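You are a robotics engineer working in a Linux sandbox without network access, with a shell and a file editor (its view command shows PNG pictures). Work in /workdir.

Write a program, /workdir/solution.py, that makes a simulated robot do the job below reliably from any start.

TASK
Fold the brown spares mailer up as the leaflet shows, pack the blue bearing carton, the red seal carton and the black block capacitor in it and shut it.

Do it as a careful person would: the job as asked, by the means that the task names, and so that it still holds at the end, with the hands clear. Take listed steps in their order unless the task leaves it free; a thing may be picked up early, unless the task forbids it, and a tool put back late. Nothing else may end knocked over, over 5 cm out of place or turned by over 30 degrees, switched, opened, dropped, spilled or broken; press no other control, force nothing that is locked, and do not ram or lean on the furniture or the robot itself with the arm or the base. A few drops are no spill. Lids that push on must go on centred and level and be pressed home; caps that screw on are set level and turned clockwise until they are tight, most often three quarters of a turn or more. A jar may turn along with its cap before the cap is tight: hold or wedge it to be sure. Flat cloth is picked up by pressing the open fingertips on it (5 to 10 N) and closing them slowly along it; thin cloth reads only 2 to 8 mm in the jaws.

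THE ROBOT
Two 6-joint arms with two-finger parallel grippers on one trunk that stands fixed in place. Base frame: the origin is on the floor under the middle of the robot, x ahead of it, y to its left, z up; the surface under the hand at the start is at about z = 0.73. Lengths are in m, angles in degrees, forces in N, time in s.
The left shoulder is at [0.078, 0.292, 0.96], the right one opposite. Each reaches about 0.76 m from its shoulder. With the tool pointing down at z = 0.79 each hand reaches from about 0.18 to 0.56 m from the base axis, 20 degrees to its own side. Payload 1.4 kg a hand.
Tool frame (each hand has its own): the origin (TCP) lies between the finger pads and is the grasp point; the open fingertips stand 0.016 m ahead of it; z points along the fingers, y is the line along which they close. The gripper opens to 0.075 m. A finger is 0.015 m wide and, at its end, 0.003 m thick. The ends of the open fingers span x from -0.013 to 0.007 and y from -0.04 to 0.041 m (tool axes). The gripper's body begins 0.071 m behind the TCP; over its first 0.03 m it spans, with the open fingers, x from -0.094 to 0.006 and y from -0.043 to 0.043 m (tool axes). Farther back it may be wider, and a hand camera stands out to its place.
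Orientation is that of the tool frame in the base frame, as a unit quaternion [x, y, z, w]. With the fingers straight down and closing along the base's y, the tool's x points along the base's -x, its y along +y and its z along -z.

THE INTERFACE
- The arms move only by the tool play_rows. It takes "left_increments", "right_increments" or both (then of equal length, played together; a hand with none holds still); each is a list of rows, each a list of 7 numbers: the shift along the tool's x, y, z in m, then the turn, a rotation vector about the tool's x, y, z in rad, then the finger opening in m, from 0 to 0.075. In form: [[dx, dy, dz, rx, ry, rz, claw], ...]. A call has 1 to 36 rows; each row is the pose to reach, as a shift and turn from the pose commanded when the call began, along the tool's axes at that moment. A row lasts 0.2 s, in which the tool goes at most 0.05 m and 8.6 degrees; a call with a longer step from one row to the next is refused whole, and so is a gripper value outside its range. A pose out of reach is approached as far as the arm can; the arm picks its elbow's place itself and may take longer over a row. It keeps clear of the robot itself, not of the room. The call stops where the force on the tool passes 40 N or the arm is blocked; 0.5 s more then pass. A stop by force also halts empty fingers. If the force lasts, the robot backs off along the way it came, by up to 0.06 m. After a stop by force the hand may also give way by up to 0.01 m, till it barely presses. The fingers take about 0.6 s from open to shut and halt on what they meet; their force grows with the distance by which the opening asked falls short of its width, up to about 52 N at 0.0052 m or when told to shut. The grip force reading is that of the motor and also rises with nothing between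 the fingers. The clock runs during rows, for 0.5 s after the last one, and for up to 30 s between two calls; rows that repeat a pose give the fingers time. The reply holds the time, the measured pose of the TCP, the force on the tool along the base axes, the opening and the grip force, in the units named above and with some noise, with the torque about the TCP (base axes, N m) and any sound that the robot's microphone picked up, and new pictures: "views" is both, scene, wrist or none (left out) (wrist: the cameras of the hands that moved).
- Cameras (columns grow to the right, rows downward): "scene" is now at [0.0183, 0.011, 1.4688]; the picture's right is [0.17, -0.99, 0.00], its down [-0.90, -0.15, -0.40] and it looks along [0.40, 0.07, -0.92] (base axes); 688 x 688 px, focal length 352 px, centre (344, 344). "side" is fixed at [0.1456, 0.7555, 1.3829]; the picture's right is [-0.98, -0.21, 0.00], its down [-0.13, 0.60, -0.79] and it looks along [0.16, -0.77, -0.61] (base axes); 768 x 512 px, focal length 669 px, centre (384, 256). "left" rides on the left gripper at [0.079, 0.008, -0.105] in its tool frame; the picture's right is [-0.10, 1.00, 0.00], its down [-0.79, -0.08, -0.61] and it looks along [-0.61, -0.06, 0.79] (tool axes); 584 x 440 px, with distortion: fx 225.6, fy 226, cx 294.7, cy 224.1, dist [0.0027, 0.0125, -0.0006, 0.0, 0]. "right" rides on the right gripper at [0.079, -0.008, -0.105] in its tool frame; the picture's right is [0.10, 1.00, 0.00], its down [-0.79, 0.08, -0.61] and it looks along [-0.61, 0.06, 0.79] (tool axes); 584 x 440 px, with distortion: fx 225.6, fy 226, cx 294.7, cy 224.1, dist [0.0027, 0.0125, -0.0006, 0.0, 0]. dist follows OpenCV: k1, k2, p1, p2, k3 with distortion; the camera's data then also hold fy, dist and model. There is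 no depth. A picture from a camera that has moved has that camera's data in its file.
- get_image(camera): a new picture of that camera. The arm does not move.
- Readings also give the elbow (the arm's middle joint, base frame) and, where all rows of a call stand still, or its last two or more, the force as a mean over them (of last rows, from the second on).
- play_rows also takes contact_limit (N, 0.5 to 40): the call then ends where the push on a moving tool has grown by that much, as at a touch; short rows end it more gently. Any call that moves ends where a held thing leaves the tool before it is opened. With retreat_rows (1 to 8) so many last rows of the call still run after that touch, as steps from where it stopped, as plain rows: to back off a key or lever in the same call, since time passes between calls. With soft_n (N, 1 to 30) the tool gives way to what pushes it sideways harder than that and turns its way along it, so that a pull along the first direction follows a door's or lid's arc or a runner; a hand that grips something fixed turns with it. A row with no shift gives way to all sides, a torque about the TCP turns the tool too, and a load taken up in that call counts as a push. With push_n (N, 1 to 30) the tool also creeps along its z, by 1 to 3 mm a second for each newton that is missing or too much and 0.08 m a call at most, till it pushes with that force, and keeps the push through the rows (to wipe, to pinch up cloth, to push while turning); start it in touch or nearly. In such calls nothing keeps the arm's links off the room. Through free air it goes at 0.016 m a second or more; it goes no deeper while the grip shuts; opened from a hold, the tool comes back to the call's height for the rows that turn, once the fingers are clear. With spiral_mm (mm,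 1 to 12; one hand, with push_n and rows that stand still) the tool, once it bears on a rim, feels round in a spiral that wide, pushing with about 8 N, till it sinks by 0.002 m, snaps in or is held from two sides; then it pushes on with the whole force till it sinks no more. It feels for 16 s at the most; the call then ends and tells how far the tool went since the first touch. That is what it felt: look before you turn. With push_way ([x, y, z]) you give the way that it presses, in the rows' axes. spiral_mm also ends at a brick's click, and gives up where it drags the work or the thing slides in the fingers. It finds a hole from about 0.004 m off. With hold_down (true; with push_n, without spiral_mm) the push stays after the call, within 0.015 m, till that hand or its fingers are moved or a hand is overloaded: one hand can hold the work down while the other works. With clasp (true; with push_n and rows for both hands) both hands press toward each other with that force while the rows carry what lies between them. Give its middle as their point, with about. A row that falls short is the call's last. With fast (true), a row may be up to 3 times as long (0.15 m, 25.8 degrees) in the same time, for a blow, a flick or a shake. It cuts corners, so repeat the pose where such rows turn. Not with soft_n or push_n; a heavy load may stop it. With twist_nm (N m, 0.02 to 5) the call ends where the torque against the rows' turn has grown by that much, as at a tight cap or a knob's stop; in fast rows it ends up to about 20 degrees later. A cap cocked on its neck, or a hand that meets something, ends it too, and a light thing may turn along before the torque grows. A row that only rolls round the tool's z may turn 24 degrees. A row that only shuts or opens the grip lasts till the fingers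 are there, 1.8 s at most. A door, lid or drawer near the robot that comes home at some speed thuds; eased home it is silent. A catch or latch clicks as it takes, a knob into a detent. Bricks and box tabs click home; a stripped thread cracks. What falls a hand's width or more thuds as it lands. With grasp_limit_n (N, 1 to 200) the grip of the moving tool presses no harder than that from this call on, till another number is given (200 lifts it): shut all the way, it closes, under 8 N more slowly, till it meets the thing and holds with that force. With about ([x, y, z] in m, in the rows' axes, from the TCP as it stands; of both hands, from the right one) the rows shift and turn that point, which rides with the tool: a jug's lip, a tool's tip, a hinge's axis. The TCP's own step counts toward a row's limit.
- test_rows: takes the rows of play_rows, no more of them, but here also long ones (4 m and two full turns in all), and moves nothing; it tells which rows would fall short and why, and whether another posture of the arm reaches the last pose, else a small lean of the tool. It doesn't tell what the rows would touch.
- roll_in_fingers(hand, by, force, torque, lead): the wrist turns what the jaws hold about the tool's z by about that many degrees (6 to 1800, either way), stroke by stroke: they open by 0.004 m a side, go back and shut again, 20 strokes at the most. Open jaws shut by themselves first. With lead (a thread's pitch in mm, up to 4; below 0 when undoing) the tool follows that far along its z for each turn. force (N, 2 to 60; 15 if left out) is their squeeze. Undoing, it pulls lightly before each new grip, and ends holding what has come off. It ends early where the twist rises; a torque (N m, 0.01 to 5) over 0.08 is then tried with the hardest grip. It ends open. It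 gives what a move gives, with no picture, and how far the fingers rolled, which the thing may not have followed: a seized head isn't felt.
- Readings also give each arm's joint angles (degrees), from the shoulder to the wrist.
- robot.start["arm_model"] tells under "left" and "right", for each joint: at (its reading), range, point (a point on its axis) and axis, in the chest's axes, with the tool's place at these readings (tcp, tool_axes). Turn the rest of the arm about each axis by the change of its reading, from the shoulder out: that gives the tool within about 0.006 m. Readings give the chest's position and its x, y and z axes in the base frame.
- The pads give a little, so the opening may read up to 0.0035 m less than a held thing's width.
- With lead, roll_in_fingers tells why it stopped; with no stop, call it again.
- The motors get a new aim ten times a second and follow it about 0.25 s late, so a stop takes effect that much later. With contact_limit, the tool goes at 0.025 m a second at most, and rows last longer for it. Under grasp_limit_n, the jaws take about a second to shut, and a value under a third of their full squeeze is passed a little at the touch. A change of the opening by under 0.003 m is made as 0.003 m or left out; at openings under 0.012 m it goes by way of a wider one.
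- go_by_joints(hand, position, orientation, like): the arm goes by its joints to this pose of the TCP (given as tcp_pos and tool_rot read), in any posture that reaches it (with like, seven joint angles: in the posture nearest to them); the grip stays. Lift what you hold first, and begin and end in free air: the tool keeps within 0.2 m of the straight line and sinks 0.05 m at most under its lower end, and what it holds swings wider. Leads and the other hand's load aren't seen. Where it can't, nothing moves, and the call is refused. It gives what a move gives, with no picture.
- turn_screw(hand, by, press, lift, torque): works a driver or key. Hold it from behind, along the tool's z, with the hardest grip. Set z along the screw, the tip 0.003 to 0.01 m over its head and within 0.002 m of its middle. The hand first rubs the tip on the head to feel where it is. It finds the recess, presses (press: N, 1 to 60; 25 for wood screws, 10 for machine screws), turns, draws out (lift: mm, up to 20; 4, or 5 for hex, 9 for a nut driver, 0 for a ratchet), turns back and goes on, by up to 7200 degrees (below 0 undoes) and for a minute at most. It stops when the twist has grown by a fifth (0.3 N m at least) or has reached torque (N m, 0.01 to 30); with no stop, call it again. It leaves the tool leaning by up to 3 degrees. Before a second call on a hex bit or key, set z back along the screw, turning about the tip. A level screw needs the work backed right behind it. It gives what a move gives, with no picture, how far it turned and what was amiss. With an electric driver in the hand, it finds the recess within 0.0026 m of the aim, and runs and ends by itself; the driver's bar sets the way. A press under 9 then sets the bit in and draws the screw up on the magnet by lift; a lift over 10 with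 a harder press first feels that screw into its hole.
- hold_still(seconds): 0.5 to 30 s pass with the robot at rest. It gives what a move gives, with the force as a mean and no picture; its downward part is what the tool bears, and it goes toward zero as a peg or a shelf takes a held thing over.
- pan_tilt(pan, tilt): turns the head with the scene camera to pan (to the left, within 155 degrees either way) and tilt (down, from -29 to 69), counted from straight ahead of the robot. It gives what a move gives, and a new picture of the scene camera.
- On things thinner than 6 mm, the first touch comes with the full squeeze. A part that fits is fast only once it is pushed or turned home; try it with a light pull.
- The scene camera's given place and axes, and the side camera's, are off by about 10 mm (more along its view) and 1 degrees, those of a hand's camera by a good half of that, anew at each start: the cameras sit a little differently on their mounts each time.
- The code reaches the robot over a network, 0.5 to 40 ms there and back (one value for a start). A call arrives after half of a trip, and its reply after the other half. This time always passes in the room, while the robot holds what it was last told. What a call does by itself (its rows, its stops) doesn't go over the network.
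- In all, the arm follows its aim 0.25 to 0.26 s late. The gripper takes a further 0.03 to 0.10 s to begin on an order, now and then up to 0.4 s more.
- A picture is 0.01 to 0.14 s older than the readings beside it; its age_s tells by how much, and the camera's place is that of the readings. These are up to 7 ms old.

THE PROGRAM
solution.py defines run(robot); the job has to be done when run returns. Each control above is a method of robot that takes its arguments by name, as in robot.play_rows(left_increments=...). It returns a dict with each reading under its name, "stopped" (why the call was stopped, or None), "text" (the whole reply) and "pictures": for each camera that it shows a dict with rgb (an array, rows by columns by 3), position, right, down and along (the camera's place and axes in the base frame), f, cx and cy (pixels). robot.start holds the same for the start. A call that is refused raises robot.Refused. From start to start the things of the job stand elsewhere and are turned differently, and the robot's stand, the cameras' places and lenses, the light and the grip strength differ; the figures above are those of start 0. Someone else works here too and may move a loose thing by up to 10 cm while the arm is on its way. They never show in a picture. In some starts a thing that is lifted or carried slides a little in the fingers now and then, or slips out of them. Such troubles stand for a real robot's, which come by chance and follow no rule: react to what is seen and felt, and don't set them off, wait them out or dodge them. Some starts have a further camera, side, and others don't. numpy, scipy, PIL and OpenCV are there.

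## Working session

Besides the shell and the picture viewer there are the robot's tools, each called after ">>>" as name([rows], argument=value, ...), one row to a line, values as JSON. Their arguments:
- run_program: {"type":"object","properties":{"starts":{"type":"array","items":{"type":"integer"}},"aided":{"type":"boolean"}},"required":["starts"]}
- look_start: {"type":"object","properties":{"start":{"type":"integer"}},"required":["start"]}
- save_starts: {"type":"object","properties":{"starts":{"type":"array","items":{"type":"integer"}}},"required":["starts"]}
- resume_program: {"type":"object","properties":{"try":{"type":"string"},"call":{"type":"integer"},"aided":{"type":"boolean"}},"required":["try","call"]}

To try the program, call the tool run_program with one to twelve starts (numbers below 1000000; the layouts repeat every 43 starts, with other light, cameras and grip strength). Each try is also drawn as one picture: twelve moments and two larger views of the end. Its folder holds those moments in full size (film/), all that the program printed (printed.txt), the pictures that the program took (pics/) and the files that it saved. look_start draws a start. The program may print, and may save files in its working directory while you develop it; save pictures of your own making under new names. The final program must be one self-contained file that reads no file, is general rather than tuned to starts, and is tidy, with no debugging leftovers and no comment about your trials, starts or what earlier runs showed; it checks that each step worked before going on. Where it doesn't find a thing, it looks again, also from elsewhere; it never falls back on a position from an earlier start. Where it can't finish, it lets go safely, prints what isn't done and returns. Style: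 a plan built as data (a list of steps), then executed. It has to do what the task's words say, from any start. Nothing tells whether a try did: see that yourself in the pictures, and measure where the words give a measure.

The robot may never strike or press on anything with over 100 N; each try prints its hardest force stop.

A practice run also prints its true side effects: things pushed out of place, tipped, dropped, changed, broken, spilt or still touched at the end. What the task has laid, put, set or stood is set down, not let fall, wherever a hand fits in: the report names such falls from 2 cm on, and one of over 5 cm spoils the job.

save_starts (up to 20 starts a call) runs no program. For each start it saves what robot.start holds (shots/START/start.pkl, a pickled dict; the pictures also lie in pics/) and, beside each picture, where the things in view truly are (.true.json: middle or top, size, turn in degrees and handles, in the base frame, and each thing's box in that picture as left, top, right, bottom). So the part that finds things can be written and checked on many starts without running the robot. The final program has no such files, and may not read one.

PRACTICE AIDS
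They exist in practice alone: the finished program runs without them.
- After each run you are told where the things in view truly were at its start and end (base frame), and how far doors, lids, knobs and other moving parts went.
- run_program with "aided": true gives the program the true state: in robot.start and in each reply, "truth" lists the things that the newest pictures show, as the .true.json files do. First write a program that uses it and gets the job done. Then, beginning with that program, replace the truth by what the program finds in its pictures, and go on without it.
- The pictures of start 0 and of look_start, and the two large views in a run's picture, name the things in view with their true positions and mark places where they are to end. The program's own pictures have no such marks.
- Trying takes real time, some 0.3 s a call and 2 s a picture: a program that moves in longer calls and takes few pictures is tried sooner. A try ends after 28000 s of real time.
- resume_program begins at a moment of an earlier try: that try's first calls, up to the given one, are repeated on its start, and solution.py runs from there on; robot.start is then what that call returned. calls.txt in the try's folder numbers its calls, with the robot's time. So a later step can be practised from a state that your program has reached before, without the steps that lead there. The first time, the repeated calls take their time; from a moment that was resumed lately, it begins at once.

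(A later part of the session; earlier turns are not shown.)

```bash
cd /workdir; cat dev/st.py
```

```text
HINGES={'f':('front wall',None,(0,-51.6),(-1,0),180),'b':('back wall',None,(0,51.6),(1,0),180),'lid':('lid','b',(0,114.5),(1,0),164),'tuck':('tuck flap','lid',(0,214),(1,0),155)}
for k,sx,n in(('l',-1,'left'),('r',1,'right')):
    for key,nm,par,x,w in(('ef','front ear','f',90,57),('eb','back ear','b',90,57),('w','lid wing','lid',82.2,91),('o','outer wall',None,93.3,103),('t','wall top','o'+k,156.3,98),('i','inner wall','t'+k,163.1,96)):
        HINGES[key+k]=(n+' '+nm,par,(sx*x,0),(0,-sx),w)
def panel(k,A):
    if k is None: return pose(p=(0,0,1.5))
    _,par,p,ax,_=HINGES[k]; R=Rot.from_rotvec(np.radians(A.get(k,0))*np.array([*ax,0.])).as_matrix(); p=np.array([*p,0.])
    return panel(par,A)@pose(R,p-R@p)
def spot(k,A,p): return (panel(k,A)@[*p,1])[:3]
def setof(q): return max(0,.56*(q-14.5))
def effort(k,A,p,rest=0):
    "force at p on panel k that holds it at A[k]"
    T=panel(k,A); _,_,h,ax,w=HINGES[k]; r=abs(np.cross([*ax,0],np.array([p[0]-h[0],p[1]-h[1],0]))[2])
    return T[:3,2]*1.43*w*np.radians(max(0,A[k]-max(rest,setof(A[k]))))/r
HAND_OF={1:'right',-1:'left'}; K={1:'r',-1:'l'}; TIPM=(0,0,16)
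class Job:
    def __init__(s,b): s.b=b; s.A={}; s.look()
    def look(s,tag=None,views='scene'):
        b=s.b
        if views: b.call('get_image',camera=views)
        s.B=b.box(); s.A.update({k:b.truth['m '+v[0]]['now'] for k,v in HINGES.items() if 'm '+v[0] in b.truth})
        if tag: s.say(tag)
    def say(s,tag):
        b=s.b; m=b.truth['m']; print(b.n,tag,' '.join(f'{k}={a:.0f}' for k,a in s.A.items() if abs(a)>2.5 and (k in getattr(s,'only',s.A))),'|',*np.round(m['centre'],3),m['yaw'],m['tilt'],'|',*[f'{h[0]}{s.tip(h).round(0).astype(int)}{np.round(s.B[:3,:3].T@b.r[h+"_force"]).astype(int)}' for h in SIGN],b.robot.hits() if 'Sim' in globals() else '')
        if 'Sim' in globals(): b.robot.snap()
    def tip(s,h,off=TIPM): return (inv(s.B)@s.b.meas(h)@[*np.array(off)/1e3,1])[:3]*1e3
    def T(s,h,p,R,F=None,off=TIPM):
        T=at(s.B,p,R,off); return T if F is None else load(h,T,s.B[:3,:3]@F,off)
    def go(s,h,path,**kw): return s.b.move(**{h:path},**kw)
    def park(s,h): return tip_pose(DOWN,[.27,.27*SIGN[h],.93])
    def hold_pose(s,g,a=89,F=0,up=0,r=32,tilt=0):
        X,L={1:(57,27),-1:(49,36)}[g]; p=np.array((g*(X+(r-32)*.5),-51.6-r*cosd(a),1.5+r*sind(a))); c=np.array((g*93,0,0)); Q=ry(g*tilt)
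        return s.T(HAND_OF[g],c+Q@(p-c)+[0,0,up],Q@rx(90-a)@Rh(g,L,0,90),(0,0,-F))
    def hold(s,g,F=14):
        h=HAND_OF[g]; a=max(s.A['f'],75)
        s.go(h,[(s.hold_pose(g,a,r=110),.04),s.hold_pose(g,a)]); s.go(h,(None,0.),grasp_limit_n=200)
        s.go(h,s.hold_pose(g,89,F))
    def unhold(s,g):
        h=HAND_OF[g]; s.go(h,s.hold_pose(g)); s.go(h,(None,.04)); s.go(h,[s.hold_pose(g,r=130),s.park(h)])
    def swap(s,g):
        s.hold(g,0); s.look('both'); s.unhold(-g); s.go(HAND_OF[g],s.hold_pose(g,F=14)); s.look('swapped')
    def stroke(s,h,k,p,R,angles,A=None,d=6,gain=1,**kw):
        path=[]
        for q in angles:
            Q={**s.A,**(A or {}),k:q}; path.append(s.T(h,spot(k,Q,(*p,-d)),R,gain*effort(k,Q,p,s.A[k])))
        s.go(h,path,**kw)
    def front_ear(s,g,top=150):
        h=HAND_OF[g]; k='ef'+K[g]; R=Rh(g,32,0,60); p=(g*124,-92); A=s.A
        s.go(h,[(s.T(h,spot(k,A,(*p,-30))+[0,0,70],R),0),s.T(h,spot(k,A,(*p,-22)),R)])
        s.stroke(h,k,p,R,np.linspace(10,top,9),v=.08); s.look('ear')
        s.stroke(h,k,p,R,(top-40,top-70),d=18,gain=0); s.go(h,pose(p=(0,0,.08))@s.b.cmd[h]); s.look('ear rest')
    def outer(s,g):
        h=HAND_OF[g]; o=HAND_OF[-g]; R=Rh(g,40,0,0); k=K[g]
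        s.b.move(**{o:s.hold_pose(-g,s.rest_f+8,0,60),h:[(s.T(h,(g*270,0,120),R),0),s.T(h,(g*260,0,14),R)]}); s.look('lifted')
        s.go(h,s.T(h,(g*185,0,14),R)); s.look('under')
        s.b.move(**{o:s.hold_pose(-g,88,14),h:s.T(h,(g*160,0,22),R)},v=.06); s.look('down')
        s.stroke(h,'o'+k,(g*145,0),R,(35,50),v=.08); s.look('50')
        s.stroke(h,'o'+k,(g*145,0),Rh(g,25),(70,92),v=.08); s.look('90')
    def roll(s,g,beta=25,y=-8):
        h=HAND_OF[g]; o=HAND_OF[-g]; k=K[g]; P=lambda x,z,l,w=0,b=0:s.T(h,(g*x,y,z),rx(b)@Rh(g,l),None,(0,w*g,16))
        B=s.B; s.b.move(**{o:s.hold_pose(-g,85,0,10,tilt=12),h:[(P(280,120,52),0),P(260,14,52)]}); s.look('lifted'); s.B=B
        s.go(h,P(197,14,52)); s.look('under'); s.B=B
        s.b.move(**{o:s.hold_pose(-g,89,14),h:P(192,24,52)},v=.06); s.look('down')
        for x,z,l,op,b in((178,55,52,0,0),(155,82,48,.02,.3),(122,97,35,.05,.7),(88,94,22,.075,1),(68,74,10,.075,1),(58,50,0,.075,1),(54,28,0,.075,1),(52,14,0,.075,1)):
            s.go(h,(P(x,z,l,op*500+1.5,b*beta),op),v=.08); s.look(str((x,z)))
        s.go(h,(None,0.),grasp_limit_n=200); print(s.b.r[h+'_opening']); s.look('pinched')
        s.go(h,(None,.04)); s.go(h,[P(90,90,0,0,beta),s.park(h)]); s.look('away')
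    def swing_pose(s,g,th,psi,F=(0,0,0),B=None,r=32,x=49,lean=36):
        p=np.array((g*x,51.6-103.2*cosd(th)+r*cosd(psi),1.5+103.2*sind(th)+r*sind(psi))); B=s.B if B is None else B
        return load(HAND_OF[g],at(B,p,rx(psi-90)@Rh(g,lean,0,90),TIPM),B[:3,:3]@F,TIPM)
    def back(s,g,top=140,psi=70):
        h=HAND_OF[g]; o=HAND_OF[-g]; R=rx(-10)@Rh(-g,25,0,90); B=s.B; pin=lambda z,F=None:s.T(o,(-g*55,103,z),R,F,(0,-39*g*-1,16))
        R=Rh(-g,25,0,90); pin=lambda z,F=None:s.T(o,(-g*55,143,z),R,F)
        s.go(o,[(pin(100),.075),pin(10)]); s.go(o,pin(1,(0,0,-22)),v=.02); s.look('pin')
        def Q(th,k=1,c=None):
            M=.0045*(.38*th+9) if th>15 else .0045*th; t=(M+.1)/.103; c=c or np.interp(th,(0,50,95,100,150),(0,3,3,14,10))
            return s.swing_pose(g,th,90+(psi-90)*max(0,th-90)/(top-90),k*np.array([0,t*sind(th)+c*cosd(th),t*cosd(th)-c*sind(th)]),B)
        s.go(h,[Q(q,c=2) for q in range(10,101,10)],v=.08); s.look('swing 100'); s.go(h,Q(100)); s.look('press')
        s.go(o,[at(B,(-g*75,165,40),R,TIPM),at(B,(-g*190,170,120),R,TIPM),s.park(o)]); s.look('unpinned')
        for e in (115,135,top): s.go(h,[Q(e-10),Q(e)],v=.06); s.look(f'swing {e}')
        s.go(h,[Q(q,0) for q in range(top-20,19,-20)]+[s.swing_pose(g,0,92,(0,0,0),B)],v=.1); s.look('back down'); s.Bs=B
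    def carry(s,g,x,y=0,yaw=-90,F=0):
        h=HAND_OF[g]; B=pose(rz(yaw),(x,y,.73)); s.B=s.__dict__.pop('Bs',s.B); T=inv(s.B)@s.hold_pose(g,88,0)
        s.go(h,[s.B@T,B@T]); s.B=B; s.go(h,s.hold_pose(g,88,F)); s.look('carried')
    def back_ear(s,g,top=150,ori=(52,25,0),ori2=(45,45,0)):
        h=HAND_OF[g]; k='eb'+K[g]; p=(g*124,88); A=dict(s.A); R=Rh(g,*ori)
        s.go(h,[(s.T(h,spot(k,A,(*p,-25))+[g*70,0,50],R),0),s.T(h,spot(k,A,(*p,-22)),R)]); s.look('behind')
        def Q(q,d=6,gain=1):
            W={**A,k:q,'b':A['b']+gain*np.interp(q,(0,20,60,90,150),(0,4,6,2,-6))}; u=np.clip((q-30)/90,0,1)
            return s.T(h,spot(k,W,(*p,-d)),Rh(g,*(np.array(ori)*(1-u)+u*np.array(ori2))),gain*effort(k,W,p))
        for a,e in((10,70),(90,top)): s.go(h,[Q(q) for q in range(a,e+1,20)],v=.08); s.look('ear')
        s.go(h,[Q(top-35,14,0),Q(top-70,18,0),s.T(h,(g*190,-20,90),Rh(g,*ori2))]); s.look('ear rest')
    def ear_grip(s,g,b,e,phi=38,d=0,F=0,t=28,r=30):
        k='eb'+K[g]; P=panel(k,{'b':b,k:e}); z=P[:3,:3]@[-g*sind(phi),-cosd(phi),0]; x=P[:3,:3]@[g*cosd(phi),-sind(phi),0]
        return s.T(HAND_OF[g],(P@[g*(90+t),51.6+r,0,1])[:3]-d*z,frame(z,x),(0,0,-F))
    def erect(s,g,top=94):
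        h=HAND_OF[g]; b,e=s.A['b'],84
        s.go(h,[(s.ear_grip(g,b,e,d=70),.05),s.ear_grip(g,b,e)]); s.look('at ear'); s.go(h,(None,0.),grasp_limit_n=200); s.look('ear held')
        s.go(h,[s.ear_grip(g,b+(top-b)*u,94,F=6*u) for u in (0,.33,.66,1)],v=.05,hold=1); s.look('erect')
    def unerect(s,g):
        h=HAND_OF[g]; s.go(h,(None,.03)); s.go(h,[s.ear_grip(g,88,80,d=70),s.park(h)]); s.look('ear off')
    def ears_pose(s,g,y,z,x=90,beta=38,F=0,tilt=0,up=0):
        c=np.array((g*93,0,0)); Q=ry(g*tilt)
        return s.T(HAND_OF[g],c+Q@(np.array((g*x,y,z))-c)+[0,0,up],Q@rx(beta)@Rh(g,0),(0,0,-F))
    def roll2(s,g,beta=25,y=-4):
        h=HAND_OF[g]; o=HAND_OF[-g]; P=lambda x,z,l,w=0,b=0:s.T(h,(g*x,y,z),rx(b)@Rh(g,l),None,(0,w*g,16))
        B=s.B; G=s.b.meas(o); c=(B@[-g*.093,0,0,1])[:3]; Q=B[:3,:3]@ry(-g*12)@B[:3,:3].T
        s.b.move(**{o:pose(Q,c-Q@c+[0,0,.012])@G,h:[(P(280,120,52),0),P(260,14,52)]}); s.look('lifted'); s.B=B
        s.go(h,P(197,14,52)); s.look('under'); s.B=B
        s.b.move(**{o:load(o,G,(0,0,-10),TIPM),h:P(192,24,52)},v=.06); s.look('down')
        for x,z,l,op,b in((178,55,52,0,0),(155,82,48,.02,.3),(122,97,35,.05,.7),(88,94,22,.075,1),(68,74,10,.075,1),(58,50,0,.075,1),(54,28,0,.075,1),(52,14,0,.075,1)):
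            s.go(h,(P(x,z,l,op*500+1.5,b*beta),op),v=.08); s.look(str((x,z)) if z<80 and x<100 else None)
        s.go(h,(None,0.),grasp_limit_n=200); print(s.b.r[h+'_opening']); s.look('pinched')
    def outer2(s,g,y=-4,a=82):
        h=HAND_OF[g]; o=HAND_OF[-g]; P=lambda x,z,l:s.T(h,(g*x,y,z),Rh(g,l))
        B=s.B; s.b.move(**{o:s.hold_pose(-g,a,0,10,tilt=12),h:[(P(280,120,52),0),P(260,14,52)]}); s.look('lifted'); s.B=B
        s.go(h,P(197,14,52)); s.b.move(**{o:s.hold_pose(-g,a,14),h:P(192,24,52)},v=.06); s.look('down')
        for p in((178,55,52),(155,82,48),(125,100,45),(92,105,45),(68,102,45)): s.go(h,P(*p),v=.08); s.look(str(p) if p[0]<80 else None)
        s.b.move(**{o:s.hold_pose(-g,89,14),h:[P(150,100,45),P(230,110,45)]}); s.look('outer rest')
    def flap(s,g,x,z,l,w=0,b=0,y=-4): return s.T(HAND_OF[g],(g*x,y,z),rx(b)@Rh(g,l),None,(0,w*g,16))
    def sweep(s,g,pts,beta=25,tag=None): s.go(HAND_OF[g],[(s.flap(g,x,z,l,op*500+1.5,b*beta),op) for x,z,l,op,b in pts],v=.08); s.look(tag)
    def under(s,g):
        h=HAND_OF[g]; o=HAND_OF[-g]; P=lambda x,z,l:s.flap(g,x,z,l)
        B=s.B; G=s.b.meas(o); c=(B@[-g*.093,0,0,1])[:3]; Q=B[:3,:3]@ry(-g*12)@B[:3,:3].T
        s.b.move(**{o:pose(Q,c-Q@c+[0,0,.012])@G,h:[(P(280,120,52),0),P(260,14,52)]}); s.look('lifted'); s.B=B
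        s.go(h,P(197,14,52)); s.b.move(**{o:load(o,G,(0,0,-8),TIPM),h:P(192,24,52)},v=.06); s.look('down')
    def raise_(s,g): s.sweep(g,((178,55,52,0,0),(155,82,48,.02,.3),(122,97,35,.05,.7),(92,95,22,.075,1)),tag='raised')
    def over(s,g):
        h=HAND_OF[g]; s.sweep(g,((68,74,10,.075,1),(58,50,0,.075,1),(54,28,0,.075,1),(52,14,0,.075,1)),tag='over')
        s.go(h,(None,0.),grasp_limit_n=200); print(s.b.r[h+'_opening']); s.look('pinched')
    def both_ears(s,g):
        h=HAND_OF[g]
        s.go(h,[(s.ears_pose(g,-5,65,94),.032),s.ears_pose(g,14,26,94)]); s.look('at')
        s.go(h,(s.ears_pose(g,14,26,92),.014)); s.go(h,(s.ears_pose(g,14,26,90),0),grasp_limit_n=200); s.look('both ears')
    def drag(s,g):
        h=HAND_OF[g]; s.go(h,s.ears_pose(g,14,26,F=10)); s.go(h,(None,0),grasp_limit_n=7); s.look('light')
        for y,z,F in((12,18,5),(9,10,6)): s.go(h,s.ears_pose(g,y,z,F=F),v=.03,hold=1); s.look('drag')
        s.go(h,(None,0.),grasp_limit_n=200); s.go(h,s.ears_pose(g,7,8,F=10)); s.look('hard')
    def back_ear(s,g,ori=(52,25,0),ori2=(45,45,0),low=33):
        h=HAND_OF[g]; k='eb'+K[g]; p=(g*124,90); A=dict(s.A); R=Rh(g,*ori); A[k]=0
        e=spot(k,A,(g*124,95,-18)); e[2]=max(e[2],12)
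        s.go(h,[(s.T(h,e+[g*70,0,50],R),0),s.T(h,e,R)]); s.look('behind')
        def Q(q,d=6,gain=1):
            W={**A,k:q,'b':np.interp(q,(0,20,60,90,140,175),(A['b'],A['b']+4,A['b']+8,A['b']+4,46,low))}; u=np.clip((q-30)/90,0,1)
            return s.T(h,spot(k,W,(*p,-d)),Rh(g,*(np.array(ori)*(1-u)+u*np.array(ori2))),gain*effort(k,W,p))
        for a,e in((10,70),(95,175)): s.go(h,[Q(q) for q in range(a,e+1,20)],v=.08); s.look('ear')
        s.go(h,[Q(140,14,0),Q(100,18,0),Q(75,18,0),s.T(h,(g*190,-20,90),Rh(g,*ori2))]); s.look('ear rest')
    def drag(s,g):
        h=HAND_OF[g]
        s.go(h,[(s.ears_pose(g,-5,65,92),.032),s.ears_pose(g,14,26,92)]); s.look('at')
        s.go(h,(s.ears_pose(g,14,26,91),.014)); s.go(h,(s.ears_pose(g,14,26,90),0),grasp_limit_n=6); s.look('light')
        for y,z,F in((12,18,3),(9,10,6)): s.go(h,s.ears_pose(g,y,z,F=F),v=.03,hold=1); s.look('drag')
        s.go(h,(None,0.),grasp_limit_n=200); s.go(h,s.ears_pose(g,7,8,F=3)); s.look('hard')
    def grip_for(s,h,c,yaw,square):
        best=None
        for t in (0,10,20,30,38,45):
            for k in range(0,360,90 if square else 180):
                for dy in ((0,) if t<20 else (0,-15,15,-30,30,-45,45)):
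                    R=rz(yaw+k+dy)@ry(-t)@DOWN; T=tip_pose(R,[c[0],c[1],.7335+.007*sind(t)+0]); ok=1e9
                    for up in (0,.05):
                        q,L=ik(h,pose(p=(0,0,up))@T); m=np.minimum(q-LO,HI-q); m[2]=99; ok=min(ok,m.min(),(.514-L)*1e3)
                    cost=t+abs(dy)+abs(q[5])*.05
                    if ok>5 and (best is None or cost<best[0]): best=(cost,T,t,dy)
        return best
    def pick(s,h,name):
        it=s.b.truth[name]; _,T,t,dy=s.grip_for(h,it['centre'],it['yaw'],'carton' in name); print('pick',name,t,dy,ik(h,T)[0].round())
        s.go(h,[(pose(p=(0,0,.05))@T,.075)]); s.go(h,T,v=.08); s.go(h,(None,0.),grasp_limit_n=9); print(s.b.r[h+'_opening'],s.b.r[h+'_finger_force']); return T,t
    def pack(s,g,name,x):
        h=HAND_OF[g]; T,t=s.pick(h,name)
        if t:
            c=(T@[*TIP,1])[:3]; o=np.array([.06,-.3*g,c[2]]); D=pose(p=unit(c-o)*(.42-np.linalg.norm(c-o)))@T
            s.go(h,[pose(p=(0,0,.012))@T,pose(p=(0,0,.012))@D,D]); s.go(h,(None,.075)); s.go(h,[pose(p=(0,0,.06))@D,s.park(h)]); s.look(); T,t=s.pick(h,name)
        R=Rh(g,0,0,90); w=s.b.r[h+'_opening']
        s.go(h,[pose(p=(0,0,.1))@T,s.T(h,(g*190,-10,100),R),s.T(h,(x,-10,100),R),s.T(h,(x,0,70),R)]); s.go(h,s.T(h,(x,0,6),R),v=.06); s.look('in')
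        s.go(h,(None,w+.008)); s.go(h,[s.T(h,(x,0,70),R),s.T(h,(x,-15,100),R),s.T(h,(g*190,-20,110),R),s.park(h)]); s.look('out')
        it=s.b.truth.get(name); print(it and ((inv(s.B)@[*it['centre'],1])[:3]*1e3).round(), it and (it['yaw'],it['tilt']))
    def wing_grip(s,g,a,lid=0,d=30,u=62,phi=50,back=0,F=0):
        P=panel('w'+K[g],{'b':90,'lid':lid,'w'+K[g]:a}); z=P[:3,:3]@[-g*sind(phi),-cosd(phi),0]; x=P[:3,:3]@[g*cosd(phi),-sind(phi),0]
        return s.T(HAND_OF[g],(P@[g*(82.2+d),114.5+u,0,1])[:3]-back*z,frame(z,x),(0,0,-F))
    def both(s,f,**kw): return s.b.move(left=f(-1),right=f(1),**kw)
    def twist(s,top=80):
        s.both(lambda g:[(s.wing_grip(g,0,back=90),.04),s.wing_grip(g,0)]); s.look('at wings'); s.both(lambda g:(None,0.),grasp_limit_n=200); s.look('wings held')
        s.both(lambda g:[s.wing_grip(g,a) for a in np.linspace(0,top,5)[1:]],hold=1); s.look('twisted')
        s.both(lambda g:[s.wing_grip(g,top*.58)]); s.both(lambda g:(None,.025)); s.both(lambda g:s.wing_grip(g,top*.58,back=60)); s.look('wings rest')
    def vee(s,g,d,f,op,u=58,phi=60):
        "front finger's pad d outward of the wing's hinge and f before the lid"
        return (s.T(HAND_OF[g],(g*(82.2+d),51.6-f,64.5+u),Rh(g,phi,0,90),None,(0,g*op*500,16)),op)
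    def squeeze(s):
        s.both(lambda g:[s.vee(g,70,10,.05),s.vee(g,36,10,.05)]); s.look('behind wings')
        s.both(lambda g:[s.vee(g,d,f,.05) for d,f in((20,26),(0,32),(-18,28),(-30,22))],v=.06); s.look('pushed')
< truncated lines 191-238 >
...(58,120,.042,-20,32),(66,116,.044,-20,30)): s.go(h,s.tuck_pose(g,L,q,op,tl,r),v=.05); s.look(f'lid {L}')
        s.go(h,(s.tuck_pose(g,66,100,.06,-15,26,off=4))); s.go(h,pose(p=(0,0,.07))@s.b.cmd[h]); s.look('off')
    def press(s,g,F=12):
        h=HAND_OF[g]; P=lambda L,off=3,F=0:s.T(h,spot('lid',{'b':90,'lid':L},(0,196,-off)),Rh(g,0,0,90),(0,0,-F))
        s.go(h,[(P(60,30),0),P(66)]); s.go(h,[P(78,F=3),P(90,F=F)],v=.04,hold=2); s.look('pressed'); s.go(h,[P(90,50),s.park(h)]); s.look('shut')
    def vee(s,g,d,f,op,lid=0,u=44,phi=70,F=0):
        "front finger's pad d outward of the wing's hinge and f before the lid"
        P=panel('lid',{'b':90,'lid':lid})
        return (s.T(HAND_OF[g],(P@[g*(82.2+d),114.5+u,f,1])[:3],rx(max(lid,3))@Rh(g,phi,0,90),(0,0,-F),(0,g*op*500,16)),op)
    def squeeze(s,top=45):
        L=s.A['lid']+s.A['b']-90
        s.both(lambda g:[s.vee(g,70,10,.04,L,54),s.vee(g,36,10,.04,L,52)]); s.look('behind wings')
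        s.both(lambda g:[s.vee(g,d,f,op,L,u) for d,f,op,u in((20,24,.04,50),(0,26,.03,46),(-13,20,.024,44),(-22,12,.016,44),(-24,7,.011,44))],v=.05); s.look('pushed')
        s.both(lambda g:(None,0.)); print(s.b.r['left_opening'],s.b.r['right_opening']); s.look('squeezed')
        s.both(lambda g:[s.vee(g,-24,3,0.,a,F=3) for a in np.linspace(L,top,5)[1:]],v=.06); s.look('lid forward')
    def let_wing(s,g,L=45):
        s.go(HAND_OF[g],[s.vee(g,-18,16,.026,L),s.vee(g,0,18,.032,L,50),s.vee(g,60,18,.032,L,60)],v=.06); s.go(HAND_OF[g],s.park(HAND_OF[g])); s.look('wing free')
    def tuck_in(s,g,L=45):
        h=HAND_OF[g]
        s.go(h,[s.tuck_pose(g,L,0,.075,25,off=50),s.tuck_pose(g,L,0,.075,25,off=10)]); s.look('over tuck')
        for q,op,tl,r in((40,.075,18,42),(75,.07,5,40),(95,.06,-3,38),(108,.05,-8,36)): s.go(h,s.tuck_pose(g,L,q,op,tl,r),v=.06); s.look(f'tuck {q}')
        s.let_wing(-g,L)
        for L,q,op,tl,r in((48,124,.04,-15,34),(58,122,.04,-20,32),(66,118,.042,-20,30)): s.go(h,s.tuck_pose(g,L,q,op,tl,r),v=.05); s.look(f'lid {L}')
        P=lambda L,tl,F:(s.T(h,spot('lid',{'b':90,'lid':L},(g*10,176,-2)),rx(tl)@Rh(g,0,0,90),(0,0,-F),(0,-g*38.5,16)),.075)
        s.go(h,[P(67,-12,1),P(78,-5,4),P(88,0,7)],v=.04); s.look('down'); s.go(h,pose(p=(0,0,.05))@s.b.cmd[h]); s.look('off')
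    def press(s,g,F=14):
        h=HAND_OF[g]; P=lambda L,off=1.5,F=0:s.T(h,spot('lid',{'b':90,'lid':L},(0,200,-off)),Rh(g,0,0,90),(0,0,-F))
        s.go(h,[(P(75,25),0),P(80)]); s.go(h,P(90,F=F),v=.04,hold=2); s.look('pressed'); s.go(h,[P(90,50),s.park(h)]); s.look('shut')
    def wall_pose(s,g,up=0,F=0): return s.T(HAND_OF[g],(g*90,-8,38+up),rx(25)@Rh(g,0),(0,0,-F))
    def take_wall(s,g):
        h=HAND_OF[g]; s.go(h,[(s.wall_pose(g,60),.036),s.wall_pose(g)]); s.go(h,(None,0.),grasp_limit_n=200)
    def leave_wall(s,g):
        h=HAND_OF[g]; s.go(h,(None,.03)); s.go(h,[s.b.cmd[h]@pose(p=(0,0,-.1)),s.park(h)])
    def turn(s,g,yaw,x=.385,y=0):
        h=HAND_OF[g]; B=pose(rz(yaw),(x,y,.73)); T=s.b.meas(h); U=pose(p=(0,0,.003)); s.go(h,[U@T,U@B@inv(s.B)@T,B@inv(s.B)@T],v=.1); s.leave_wall(g); s.look('turned')
    def pack(s,g,name,x):
        h=HAND_OF[g]; T,t=s.pick(h,name)
        if t:
            c=(T@[*TIP,1])[:3]; o=np.array([.06,-.3*g,c[2]]); D=pose(p=unit(c-o)*(.42-np.linalg.norm(c-o)))@T
            s.go(h,[pose(p=(0,0,.012))@T,pose(p=(0,0,.012))@D,D]); s.go(h,(None,.075)); s.go(h,[pose(p=(0,0,.06))@D,s.park(h)]); s.look(); T,t=s.pick(h,name)
        R=Rh(g,0,0,90); w=s.b.r[h+'_opening']
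        s.go(h,[pose(p=(0,0,.1))@T,s.T(h,(g*170,-20,100),R),s.T(h,(x,-12,100),R),s.T(h,(x,-2,70),R)]); s.go(h,s.T(h,(x,-2,6),R),v=.06); s.look('in')
        s.go(h,(None,w+.008)); s.go(h,[s.T(h,(x,-2,70),R),s.T(h,(x,-15,100),R),s.T(h,(g*170,-30,110),R),s.park(h)]); s.look('out')
        it=s.b.truth.get(name); print(it and ((inv(s.B)@[*it['centre'],1])[:3]*1e3).round(), it and (it['yaw'],it['tilt']))
    def squeeze(s,top=45):
        L=s.A['lid']+s.A['b']-90
        s.both(lambda g:[s.vee(g,70,10,.04,L,54),s.vee(g,36,10,.04,L,52)]); s.look('behind wings')
        s.both(lambda g:[s.vee(g,d,f,op,L,u) for d,f,op,u in((20,24,.04,50),(0,26,.034,46),(-14,20,.028,44),(-27,14,.021,44))],v=.05); s.look('pushed')
        s.both(lambda g:[s.vee(g,-26,4,.006,L),s.vee(g,-25,3,0.,L)],v=.03,hold=2); print(s.b.r['left_opening'],s.b.r['right_opening']); s.look('squeezed')
        s.both(lambda g:[s.vee(g,-24,3,0.,a,F=4) for a in np.linspace(L,top,5)[1:]],v=.06); s.look('lid forward')
    def vgrip(s,g,lid,tuck,tilt,r=38,op=None,x=10,off=1.5,ff=0):
        A={'b':90,'lid':lid,'tuck':tuck}; p=spot('tuck',A,(g*x,214+r,-off)); P=panel('lid',A); n=P[:3,2]; q=spot('lid',A,(0,200,-1.5)); e=rx(tilt)@[0,1,0]
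        op=op or ((q-p)@n)/(e@n)/1e3
        return (s.T(HAND_OF[g],p,rx(tilt)@Rh(g,0,0,90),ff*effort('tuck',A,(0,214+r)),(0,g*op*500,16)),op)
    def tuck_in(s,g,L=45):
        h=HAND_OF[g]
        s.go(h,[s.vgrip(g,L,0,25,42,.075,off=50),s.vgrip(g,L,0,25,42,.075,off=10)]); s.look('over tuck')
        s.go(h,[s.vgrip(g,L,q,tl,40,.075,ff=1) for q,tl in((20,22),(45,15),(70,8),(88,3))],v=.06); s.look('tuck 88')
        s.go(h,s.vgrip(g,L,100,-2,38),v=.04); s.look('vee')
        s.let_wing(-g,L)
        for L,q,tl in((46,126,-12),(56,124,-17),(66,120,-17)): s.go(h,s.vgrip(g,L,q,tl,37),v=.05); s.look(f'lid {L}')
        P=lambda L,tl,F:(s.T(h,spot('lid',{'b':90,'lid':L},(g*10,176,-2)),rx(tl)@Rh(g,0,0,90),(0,0,-F),(0,-g*38.5,16)),.075)
        s.go(h,[P(67,-12,1),P(78,-5,4),P(88,0,7)],v=.04); s.look('down'); s.go(h,pose(p=(0,0,.05))@s.b.cmd[h]); s.look('off')
    def take_wall(s,g):
        h=HAND_OF[g]; s.go(h,[(s.T(h,(g*130,-70,140),rx(25)@Rh(g,0)),.036),s.wall_pose(g)@pose(p=(0,0,-.055)),s.wall_pose(g)]); s.go(h,(None,0.),grasp_limit_n=200)
    def leave_wall(s,g):
        h=HAND_OF[g]; s.go(h,(None,.03)); s.go(h,[s.b.cmd[h]@pose(p=(0,0,-.11)),s.park(h)])
    def turn(s,g,yaw,x=.385,y=0):
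        h=HAND_OF[g]; B=pose(rz(yaw),(x,y,.73)); T=s.b.meas(h); U=pose(p=(0,0,.003)); s.go(h,[U@T,U@B@inv(s.B)@T,B@inv(s.B)@T],v=.1); s.leave_wall(g); s.look('turned')
    def see(s,tag=None): B=s.B; s.look(tag); s.B=B
    def squeeze(s,top=45):
        L=s.A['lid']+s.A['b']-90
        s.both(lambda g:[s.vee(g,70,10,.04,L,54),s.vee(g,36,10,.04,L,52)]); s.see('behind wings')
        s.both(lambda g:[s.vee(g,d,f,op,L,u) for d,f,op,u in((20,24,.04,50),(0,26,.034,46),(-14,20,.028,44),(-27,14,.021,44))],v=.05); s.see('pushed')
        s.both(lambda g:[s.vee(g,-26,4,.006,L),s.vee(g,-25,3,0.,L)],v=.03,hold=2); print(s.b.r['left_opening'],s.b.r['right_opening']); s.see('squeezed')
        s.B=pose(rz(-90),(.385,0,.73)); s.both(lambda g:[s.vee(g,-24,3,0.,a,F=4) for a in np.linspace(L,top,5)[1:]],v=.06); s.see('lid forward')
    def let_wing(s,g,L=45):
        s.go(HAND_OF[g],[s.vee(g,-18,16,.026,L),s.vee(g,0,18,.032,L,50),s.vee(g,60,18,.032,L,60)],v=.06); s.go(HAND_OF[g],s.park(HAND_OF[g])); s.see('wing free')
    def tuck_in(s,g,L=45):
        h=HAND_OF[g]; o=HAND_OF[-g]; H=s.b.cmd[o]
        s.go(h,[s.vgrip(g,L,0,25,42,.075,off=50),s.vgrip(g,L,0,25,42,.075,off=10)]); s.see('over tuck')
        S=((20,22,.075),(45,15,.075),(70,8,.075),(90,2,.075),(105,-4,.068),(118,-10,.058))
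        s.b.move(**{h:[s.vgrip(g,L,q,tl,40,op,ff=1) for q,tl,op in S],o:[load(o,H,s.B[:3,:3]@(effort('tuck',{'b':90,'lid':L,'tuck':q},(0,254))*[0,-.7,0]),TIPM) for q,*_ in S]},v=.06); s.see('tuck 118')
        s.b.move(**{h:s.vgrip(g,L,124,-12,39),o:H},v=.04); s.see('vee')
        s.let_wing(-g,L)
        for L,q,tl in((56,124,-17),(66,120,-17)): s.go(h,s.vgrip(g,L,q,tl,37),v=.05); s.see(f'lid {L}')
        P=lambda L,tl,F:(s.T(h,spot('lid',{'b':90,'lid':L},(g*10,176,-2)),rx(tl)@Rh(g,0,0,90),(0,0,-F),(0,-g*38.5,16)),.075)
        s.go(h,[P(67,-12,1),P(78,-5,4),P(88,0,7)],v=.04); s.see('down'); s.go(h,pose(p=(0,0,.05))@s.b.cmd[h]); s.look('off')
    def on_tuck(s,g,lid,tuck,tilt,r=40,off=4,rest=0):
        A={'b':90,'lid':lid,'tuck':tuck}
        return s.T(HAND_OF[g],spot('tuck',A,(g*18,214+r,-off)),rx(tilt)@Rh(g,38,0,90),effort('tuck',A,(0,214+r),rest))
    def on_lid(s,g,lid,u=65,off=6,F=(0,0,0),x=22,lean=40):
        return s.T(HAND_OF[g],spot('lid',{'b':90,'lid':lid},(g*x,114.5+u,-off)),Rh(g,lean,0,90),F)
    def tuck_in(s,g,L=45):
        h=HAND_OF[g]; o=HAND_OF[-g]; H=s.b.cmd[o]
        s.go(h,[(s.on_tuck(g,L,0,10,off=60),0),s.on_tuck(g,L,0,10,off=12)]); s.see('over tuck')
        def stroke(S,rest=0): s.b.move(**{h:[s.on_tuck(g,L,q,tl,rest=rest) for q,tl in S],o:[load(o,H,s.B[:3,:3]@(effort('tuck',{'b':90,'lid':L,'tuck':q},(0,254),rest)*[0,-.7,0]),TIPM) for q,*_ in S]},v=.06)
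        stroke(((20,10),(45,10),(70,12),(90,15),(110,20),(128,22))); s.see('tuck deep')
        stroke(((105,20),(82,15)),66); s.see('tuck back')
        s.go(o,[s.vee(-g,-18,16,.026,L),s.vee(-g,0,18,.032,L,50),s.vee(-g,60,18,.032,L,60)],v=.06); s.see('wing free')
        s.go(o,[(s.T(o,(-g*150,10,160),Rh(-g,50,0,90)),0),s.on_lid(-g,L,off=50),s.on_lid(-g,L)]); s.see('on lid')
        for L,q,r in((46,102,40),(48,120,38),(57,120,35),(66,116,30)):
            s.b.move(**{h:s.on_tuck(g,L,q,22,r,rest=66),o:s.on_lid(-g,L,F=(0,-2.5,-2))},v=.05); s.see(f'lid {L} {q}')
        s.b.move(**{h:[s.T(h,(g*18,-62,90),rx(22)@Rh(g,38,0,90)),s.T(h,(g*100,-80,150),rx(22)@Rh(g,38,0,90)),s.park(h)],o:s.on_lid(-g,L+2,F=(0,0,-3))}); s.see('tuck free')
        s.go(o,[s.on_lid(-g,78,F=(0,0,-5)),s.on_lid(-g,88,F=(0,0,-8))],v=.04); s.see('down'); s.go(o,pose(p=(0,0,.04))@s.b.cmd[o]); s.look('off')
    def let_wings(s,L=45):
        s.both(lambda g:[s.vee(g,-22,18,.024,L),s.vee(g,-8,24,.031,L-4,48),s.vee(g,10,24,.036,L-8,52),s.vee(g,60,20,.036,L-8,60)],v=.06); s.both(lambda g:s.park(HAND_OF[g])); s.look('wings free')
    def on_tuck(s,g,lid,tuck,tilt,r=40,off=4,rest=0,ff=1):
        A={'b':90,'lid':lid,'tuck':tuck}; N=effort('tuck',A,(0,214+r),rest)
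        return s.T(HAND_OF[g],spot('tuck',A,(0,214+r,-off)),rx(tilt)@Rh(g,25,0,90),ff*N)
    def stop_pose(s,g,F=0,y=60,z=45): return s.T(HAND_OF[g],(0,y,z),rx(-3)@Rh(g,18,0,90),(0,-F,0))
    def tuck_steps(s,g,S,rest=0,**kw):
        s.b.move(**{HAND_OF[g]:[s.on_tuck(g,L,q,tl,r,rest=rest) for L,q,tl,r in S],HAND_OF[-g]:[s.stop_pose(-g,max(0,.8*effort('tuck',{'b':90,'lid':L,'tuck':q},(0,214+r),rest)[1])) for L,q,tl,r in S]},v=.06,**kw)
    def tuck_fold(s,g):
        h=HAND_OF[g]; o=HAND_OF[-g]; L=s.A['lid']+s.A['b']-90
        s.b.move(**{h:[(s.T(h,(g*60,-10,260),Rh(g,25,0,90)),0),s.on_tuck(g,L,0,5,44,off=14)],o:(s.T(o,(-g*150,90,130),Rh(-g,25,0,90)),0)}); s.see('over tuck')
        s.go(h,[s.on_tuck(g,a,0,8,44,ff=0) for a in np.linspace(L,72,4)[1:]],v=.1); s.see('lid low')
        s.go(o,[s.stop_pose(-g,0,80,90),s.stop_pose(-g,0,72),s.stop_pose(-g)]); s.see('stop')
        s.tuck_steps(g,((82,12,10,44),(80,35,12,44),(76,60,15,43),(72,85,20,42))); s.see('tuck down')
        s.go(h,[s.on_tuck(g,55,60,15,44,off=12,ff=0),s.on_tuck(g,42,45,10,34,off=25,ff=0)]); s.look('tuck rest')
    def tuck_in(s,g):
        h=HAND_OF[g]; o=HAND_OF[-g]; L=s.A['lid']+s.A['b']-90; t=s.A['tuck']
        s.b.move(**{h:s.on_tuck(g,L,t,10,34,off=8,ff=0),o:s.stop_pose(-g)})
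        s.tuck_steps(g,((L+6,t+15,10,34),(48,85,14,34),(46,105,18,34),(45,126,22,34)),t); s.see('tuck pushed')
        s.tuck_steps(g,((55,124,22,33),(65,120,22,32)),t); s.see('tuck low')
        s.b.move(**{h:[s.T(h,(0,-56,80),rx(22)@Rh(g,25,0,90)),s.T(h,(0,-75,90),rx(22)@Rh(g,25,0,90)),s.T(h,(0,-70,150),Rh(g,15,0,90))],o:[s.stop_pose(-g),s.stop_pose(-g,0,75),s.stop_pose(-g,0,80,130),s.park(o)]}); s.look('tuck free')
    def press(s,g,F=14):
        h=HAND_OF[g]; P=lambda L,off=1.5,F=0:s.T(h,spot('lid',{'b':90,'lid':L},(0,198,-off)),Rh(g,0,0,90),(0,0,-F))
        s.go(h,[(P(60,25),0),P(64)]); s.go(h,[P(78,F=3),P(90,F=F)],v=.04,hold=2); s.look('pressed'); s.go(h,[P(90,50),s.park(h)]); s.look('shut')
    def on_tuck(s,g,lid,tuck,tilt,r=40,off=4,rest=0,ff=1):
        A={'b':90,'lid':lid,'tuck':tuck}; N=effort('tuck',A,(0,214+r),rest)
        return s.T(HAND_OF[g],spot('tuck',A,(0,214+r,-off)),rx(tilt)@Rh(g,36,0,90),ff*N)
    def stop_pose(s,g,F=0,y=60,z=50,x=3): return s.T(HAND_OF[g],(g*x,y,z),rx(-4)@Rh(g,35,0,90),(0,-F,0))
    def tuck_grip(s,g,lid,tuck,back=0,F=0,lean=35):
        A={'b':90,'lid':lid,'tuck':tuck}; R=rx(lid+tuck)@Rh(g,lean,0,90)
        return s.T(HAND_OF[g],spot('tuck',A,(g*42,242,0))-back*R[:,2],R,F if F else None)
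    def tuck_twist(s,g,top=100,lid=-15):
        h=HAND_OF[g]; s.go(h,[(s.tuck_grip(g,0,0,70),.05),s.tuck_grip(g,0,0)]); s.go(h,(None,0.),grasp_limit_n=200); s.see('tuck held')
        s.go(h,[s.tuck_grip(g,lid*u,top*u,F=(0,1.6*u,0)) for u in (.2,.4,.6,.8,1)],hold=1); s.see('tuck twisted')
        s.go(h,[s.tuck_grip(g,lid*.5,top*.8),s.tuck_grip(g,2,top*.55)]); s.go(h,(None,.03)); s.go(h,[s.tuck_grip(g,2,top*.55,60),s.park(h)]); s.see('tuck rest')
    def wing_grip(s,g,a,lid=0,d=30,u=56,phi=58,back=0,F=0):
        P=panel('w'+K[g],{'b':90,'lid':lid,'w'+K[g]:a}); Q=rx(max(0,-lid))@P[:3,:3]; z=Q@[-g*sind(phi),-cosd(phi),0]; x=Q@[g*cosd(phi),-sind(phi),0]
        return s.T(HAND_OF[g],(P@[g*(82.2+d),114.5+u,0,1])[:3]-back*z,frame(z,x),(0,0,-F))
    def tuck_in(s,g):
        h=HAND_OF[g]; o=HAND_OF[-g]; L=s.A['lid']+s.A['b']-90; t=s.A['tuck']
        s.b.move(**{h:[(s.T(h,(g*60,-60,230),rx(14)@Rh(g,36,0,90)),0),s.on_tuck(g,L,t,14,34,off=16,ff=0)],o:(s.stop_pose(-g,0,75,110,130),0)}); s.see('over tuck')
        s.go(h,[s.on_tuck(g,(L+50)/2,t+4,14,34,rest=t),s.on_tuck(g,52,t+10,14,34,rest=t)],v=.08); s.see('lid low')
        s.go(o,[s.stop_pose(-g,0,74,55,30),s.stop_pose(-g)]); s.see('stop')
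        s.tuck_steps(g,((50,85,16,34),(47,105,19,34),(45,126,22,34)),t); s.see('tuck pushed')
        s.tuck_steps(g,((55,124,22,33),(65,120,22,32)),t); s.see('tuck low'); R=rx(22)@Rh(g,36,0,90)
        s.b.move(**{h:[s.T(h,(0,-56,80),R),s.T(h,(0,-75,90),R),s.T(h,(g*40,-75,140),R)],o:[s.stop_pose(-g),s.stop_pose(-g,0,72),s.stop_pose(-g,0,75,110,130),s.park(o)]}); s.look('tuck free')
    def wall_pose(s,g,up=0,F=0): return s.T(HAND_OF[g],(g*90,-20,40+up),rx(40)@Rh(g,0),(0,0,-F))
    def take_wall(s,g):
        h=HAND_OF[g]; s.go(h,[(s.T(h,(g*130,-80,130),rx(40)@Rh(g,0)),.036),s.wall_pose(g)@pose(p=(0,0,-.06)),s.wall_pose(g)]); s.go(h,(None,0.),grasp_limit_n=200)
    def tuck_twist(s,g,top=92,lid=-19):
        h=HAND_OF[g]; s.go(h,[(s.tuck_grip(g,0,0,70),.05),s.tuck_grip(g,0,0)]); s.go(h,(None,0.),grasp_limit_n=200); s.see('tuck held')
        s.go(h,[s.tuck_grip(g,lid*u,top*u,F=(0,1.6*u,0)) for u in (.2,.4,.6,.8,1)],hold=1); s.see('tuck twisted')
        s.go(h,[s.tuck_grip(g,lid*.6,top*.65),s.tuck_grip(g,6,top*.52)]); s.go(h,(None,.03)); s.go(h,[s.tuck_grip(g,2,top*.55,60),s.park(h)]); s.see('tuck rest')
    def turn(s,g,yaw,x=.385,y=0,keep=False):
        h=HAND_OF[g]; B=pose(rz(yaw),(x,y,.73)); T=s.b.meas(h); U=pose(p=(0,0,.003)); s.go(h,[U@T,U@B@inv(s.B)@T,B@inv(s.B)@T],v=.1)
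        if not keep: s.leave_wall(g)
        s.look('turned')
```

View /workdir/runs/046_start29/film.png

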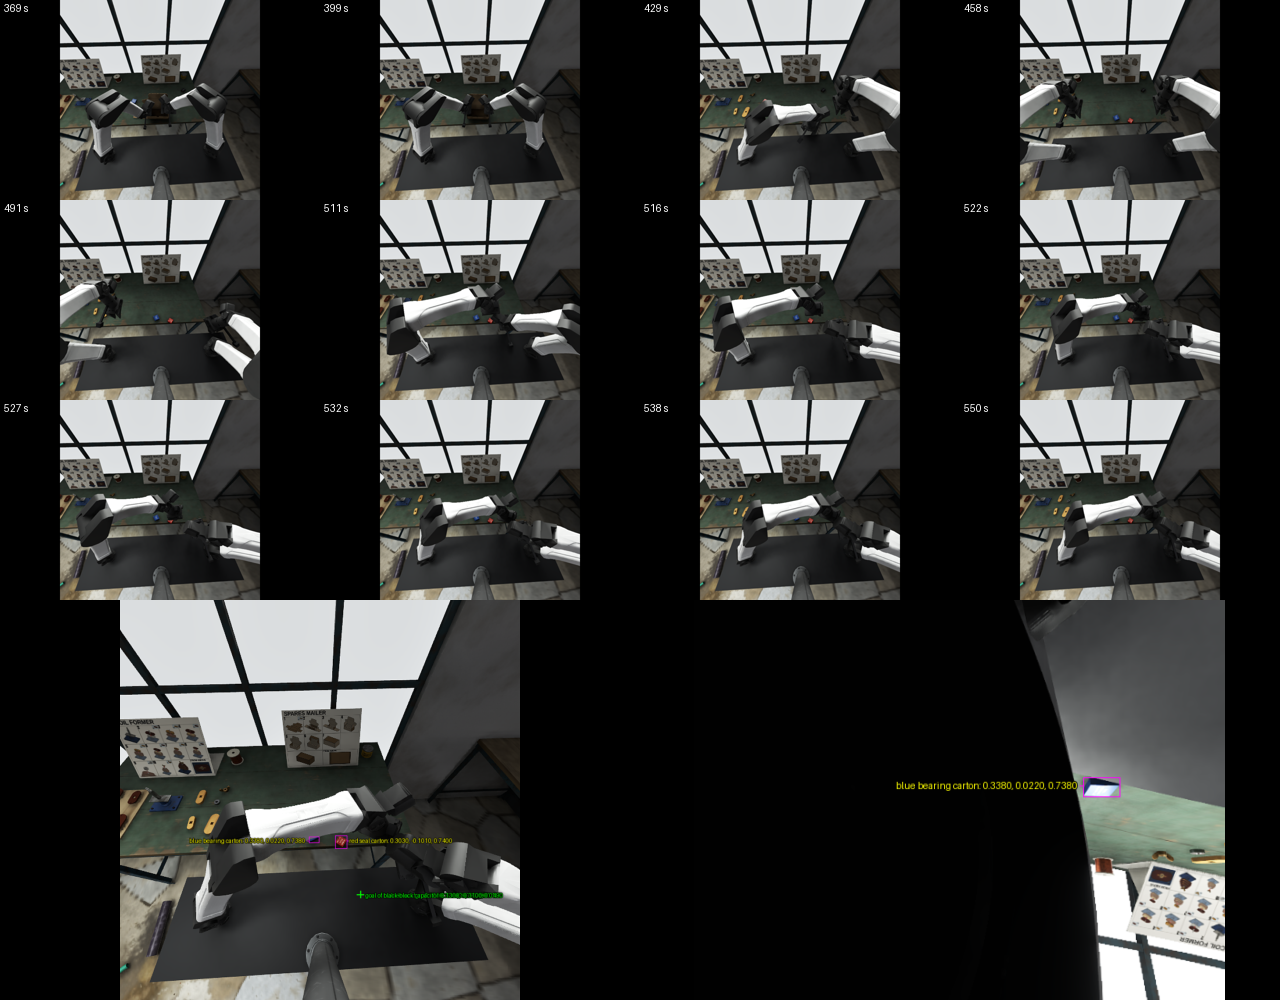

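```bash
cd /workdir; sed -n 218,240p runs/046_start29/calls.txt | cut -c1-200; ls runs/046_start29/pics | head -20
```

```text
218 398.9 s play_rows
219 398.9 s get_image
220 399.0 s get_image
221 400.2 s play_rows
222 401.5 s play_rows
223 401.6 s get_image
224 402.6 s play_rows
225 405.5 s play_rows
226 407.7 s play_rows
227 408.6 s play_rows
228 411.6 s play_rows
229 411.7 s get_image
230 414.3 s play_rows
231 415.6 s play_rows
232 418.6 s play_rows
233 423.2 s play_rows
234 424.9 s play_rows
235 425.0 s get_image
236 426.0 s play_rows
237 428.9 s play_rows
238 429.0 s get_image
239 433.2 s play_rows
240 434.6 s play_rows
268_scene.json
268_scene.png
269_scene.json
269_scene.png
272_scene.json
272_scene.png
278_scene.json
278_scene.png
284_scene.json
284_scene.png
287_scene.json
287_scene.png
293_scene.json
293_scene.png
296_scene.json
296_scene.png
302_scene.json
302_scene.png
309_scene.json
309_scene.png
```

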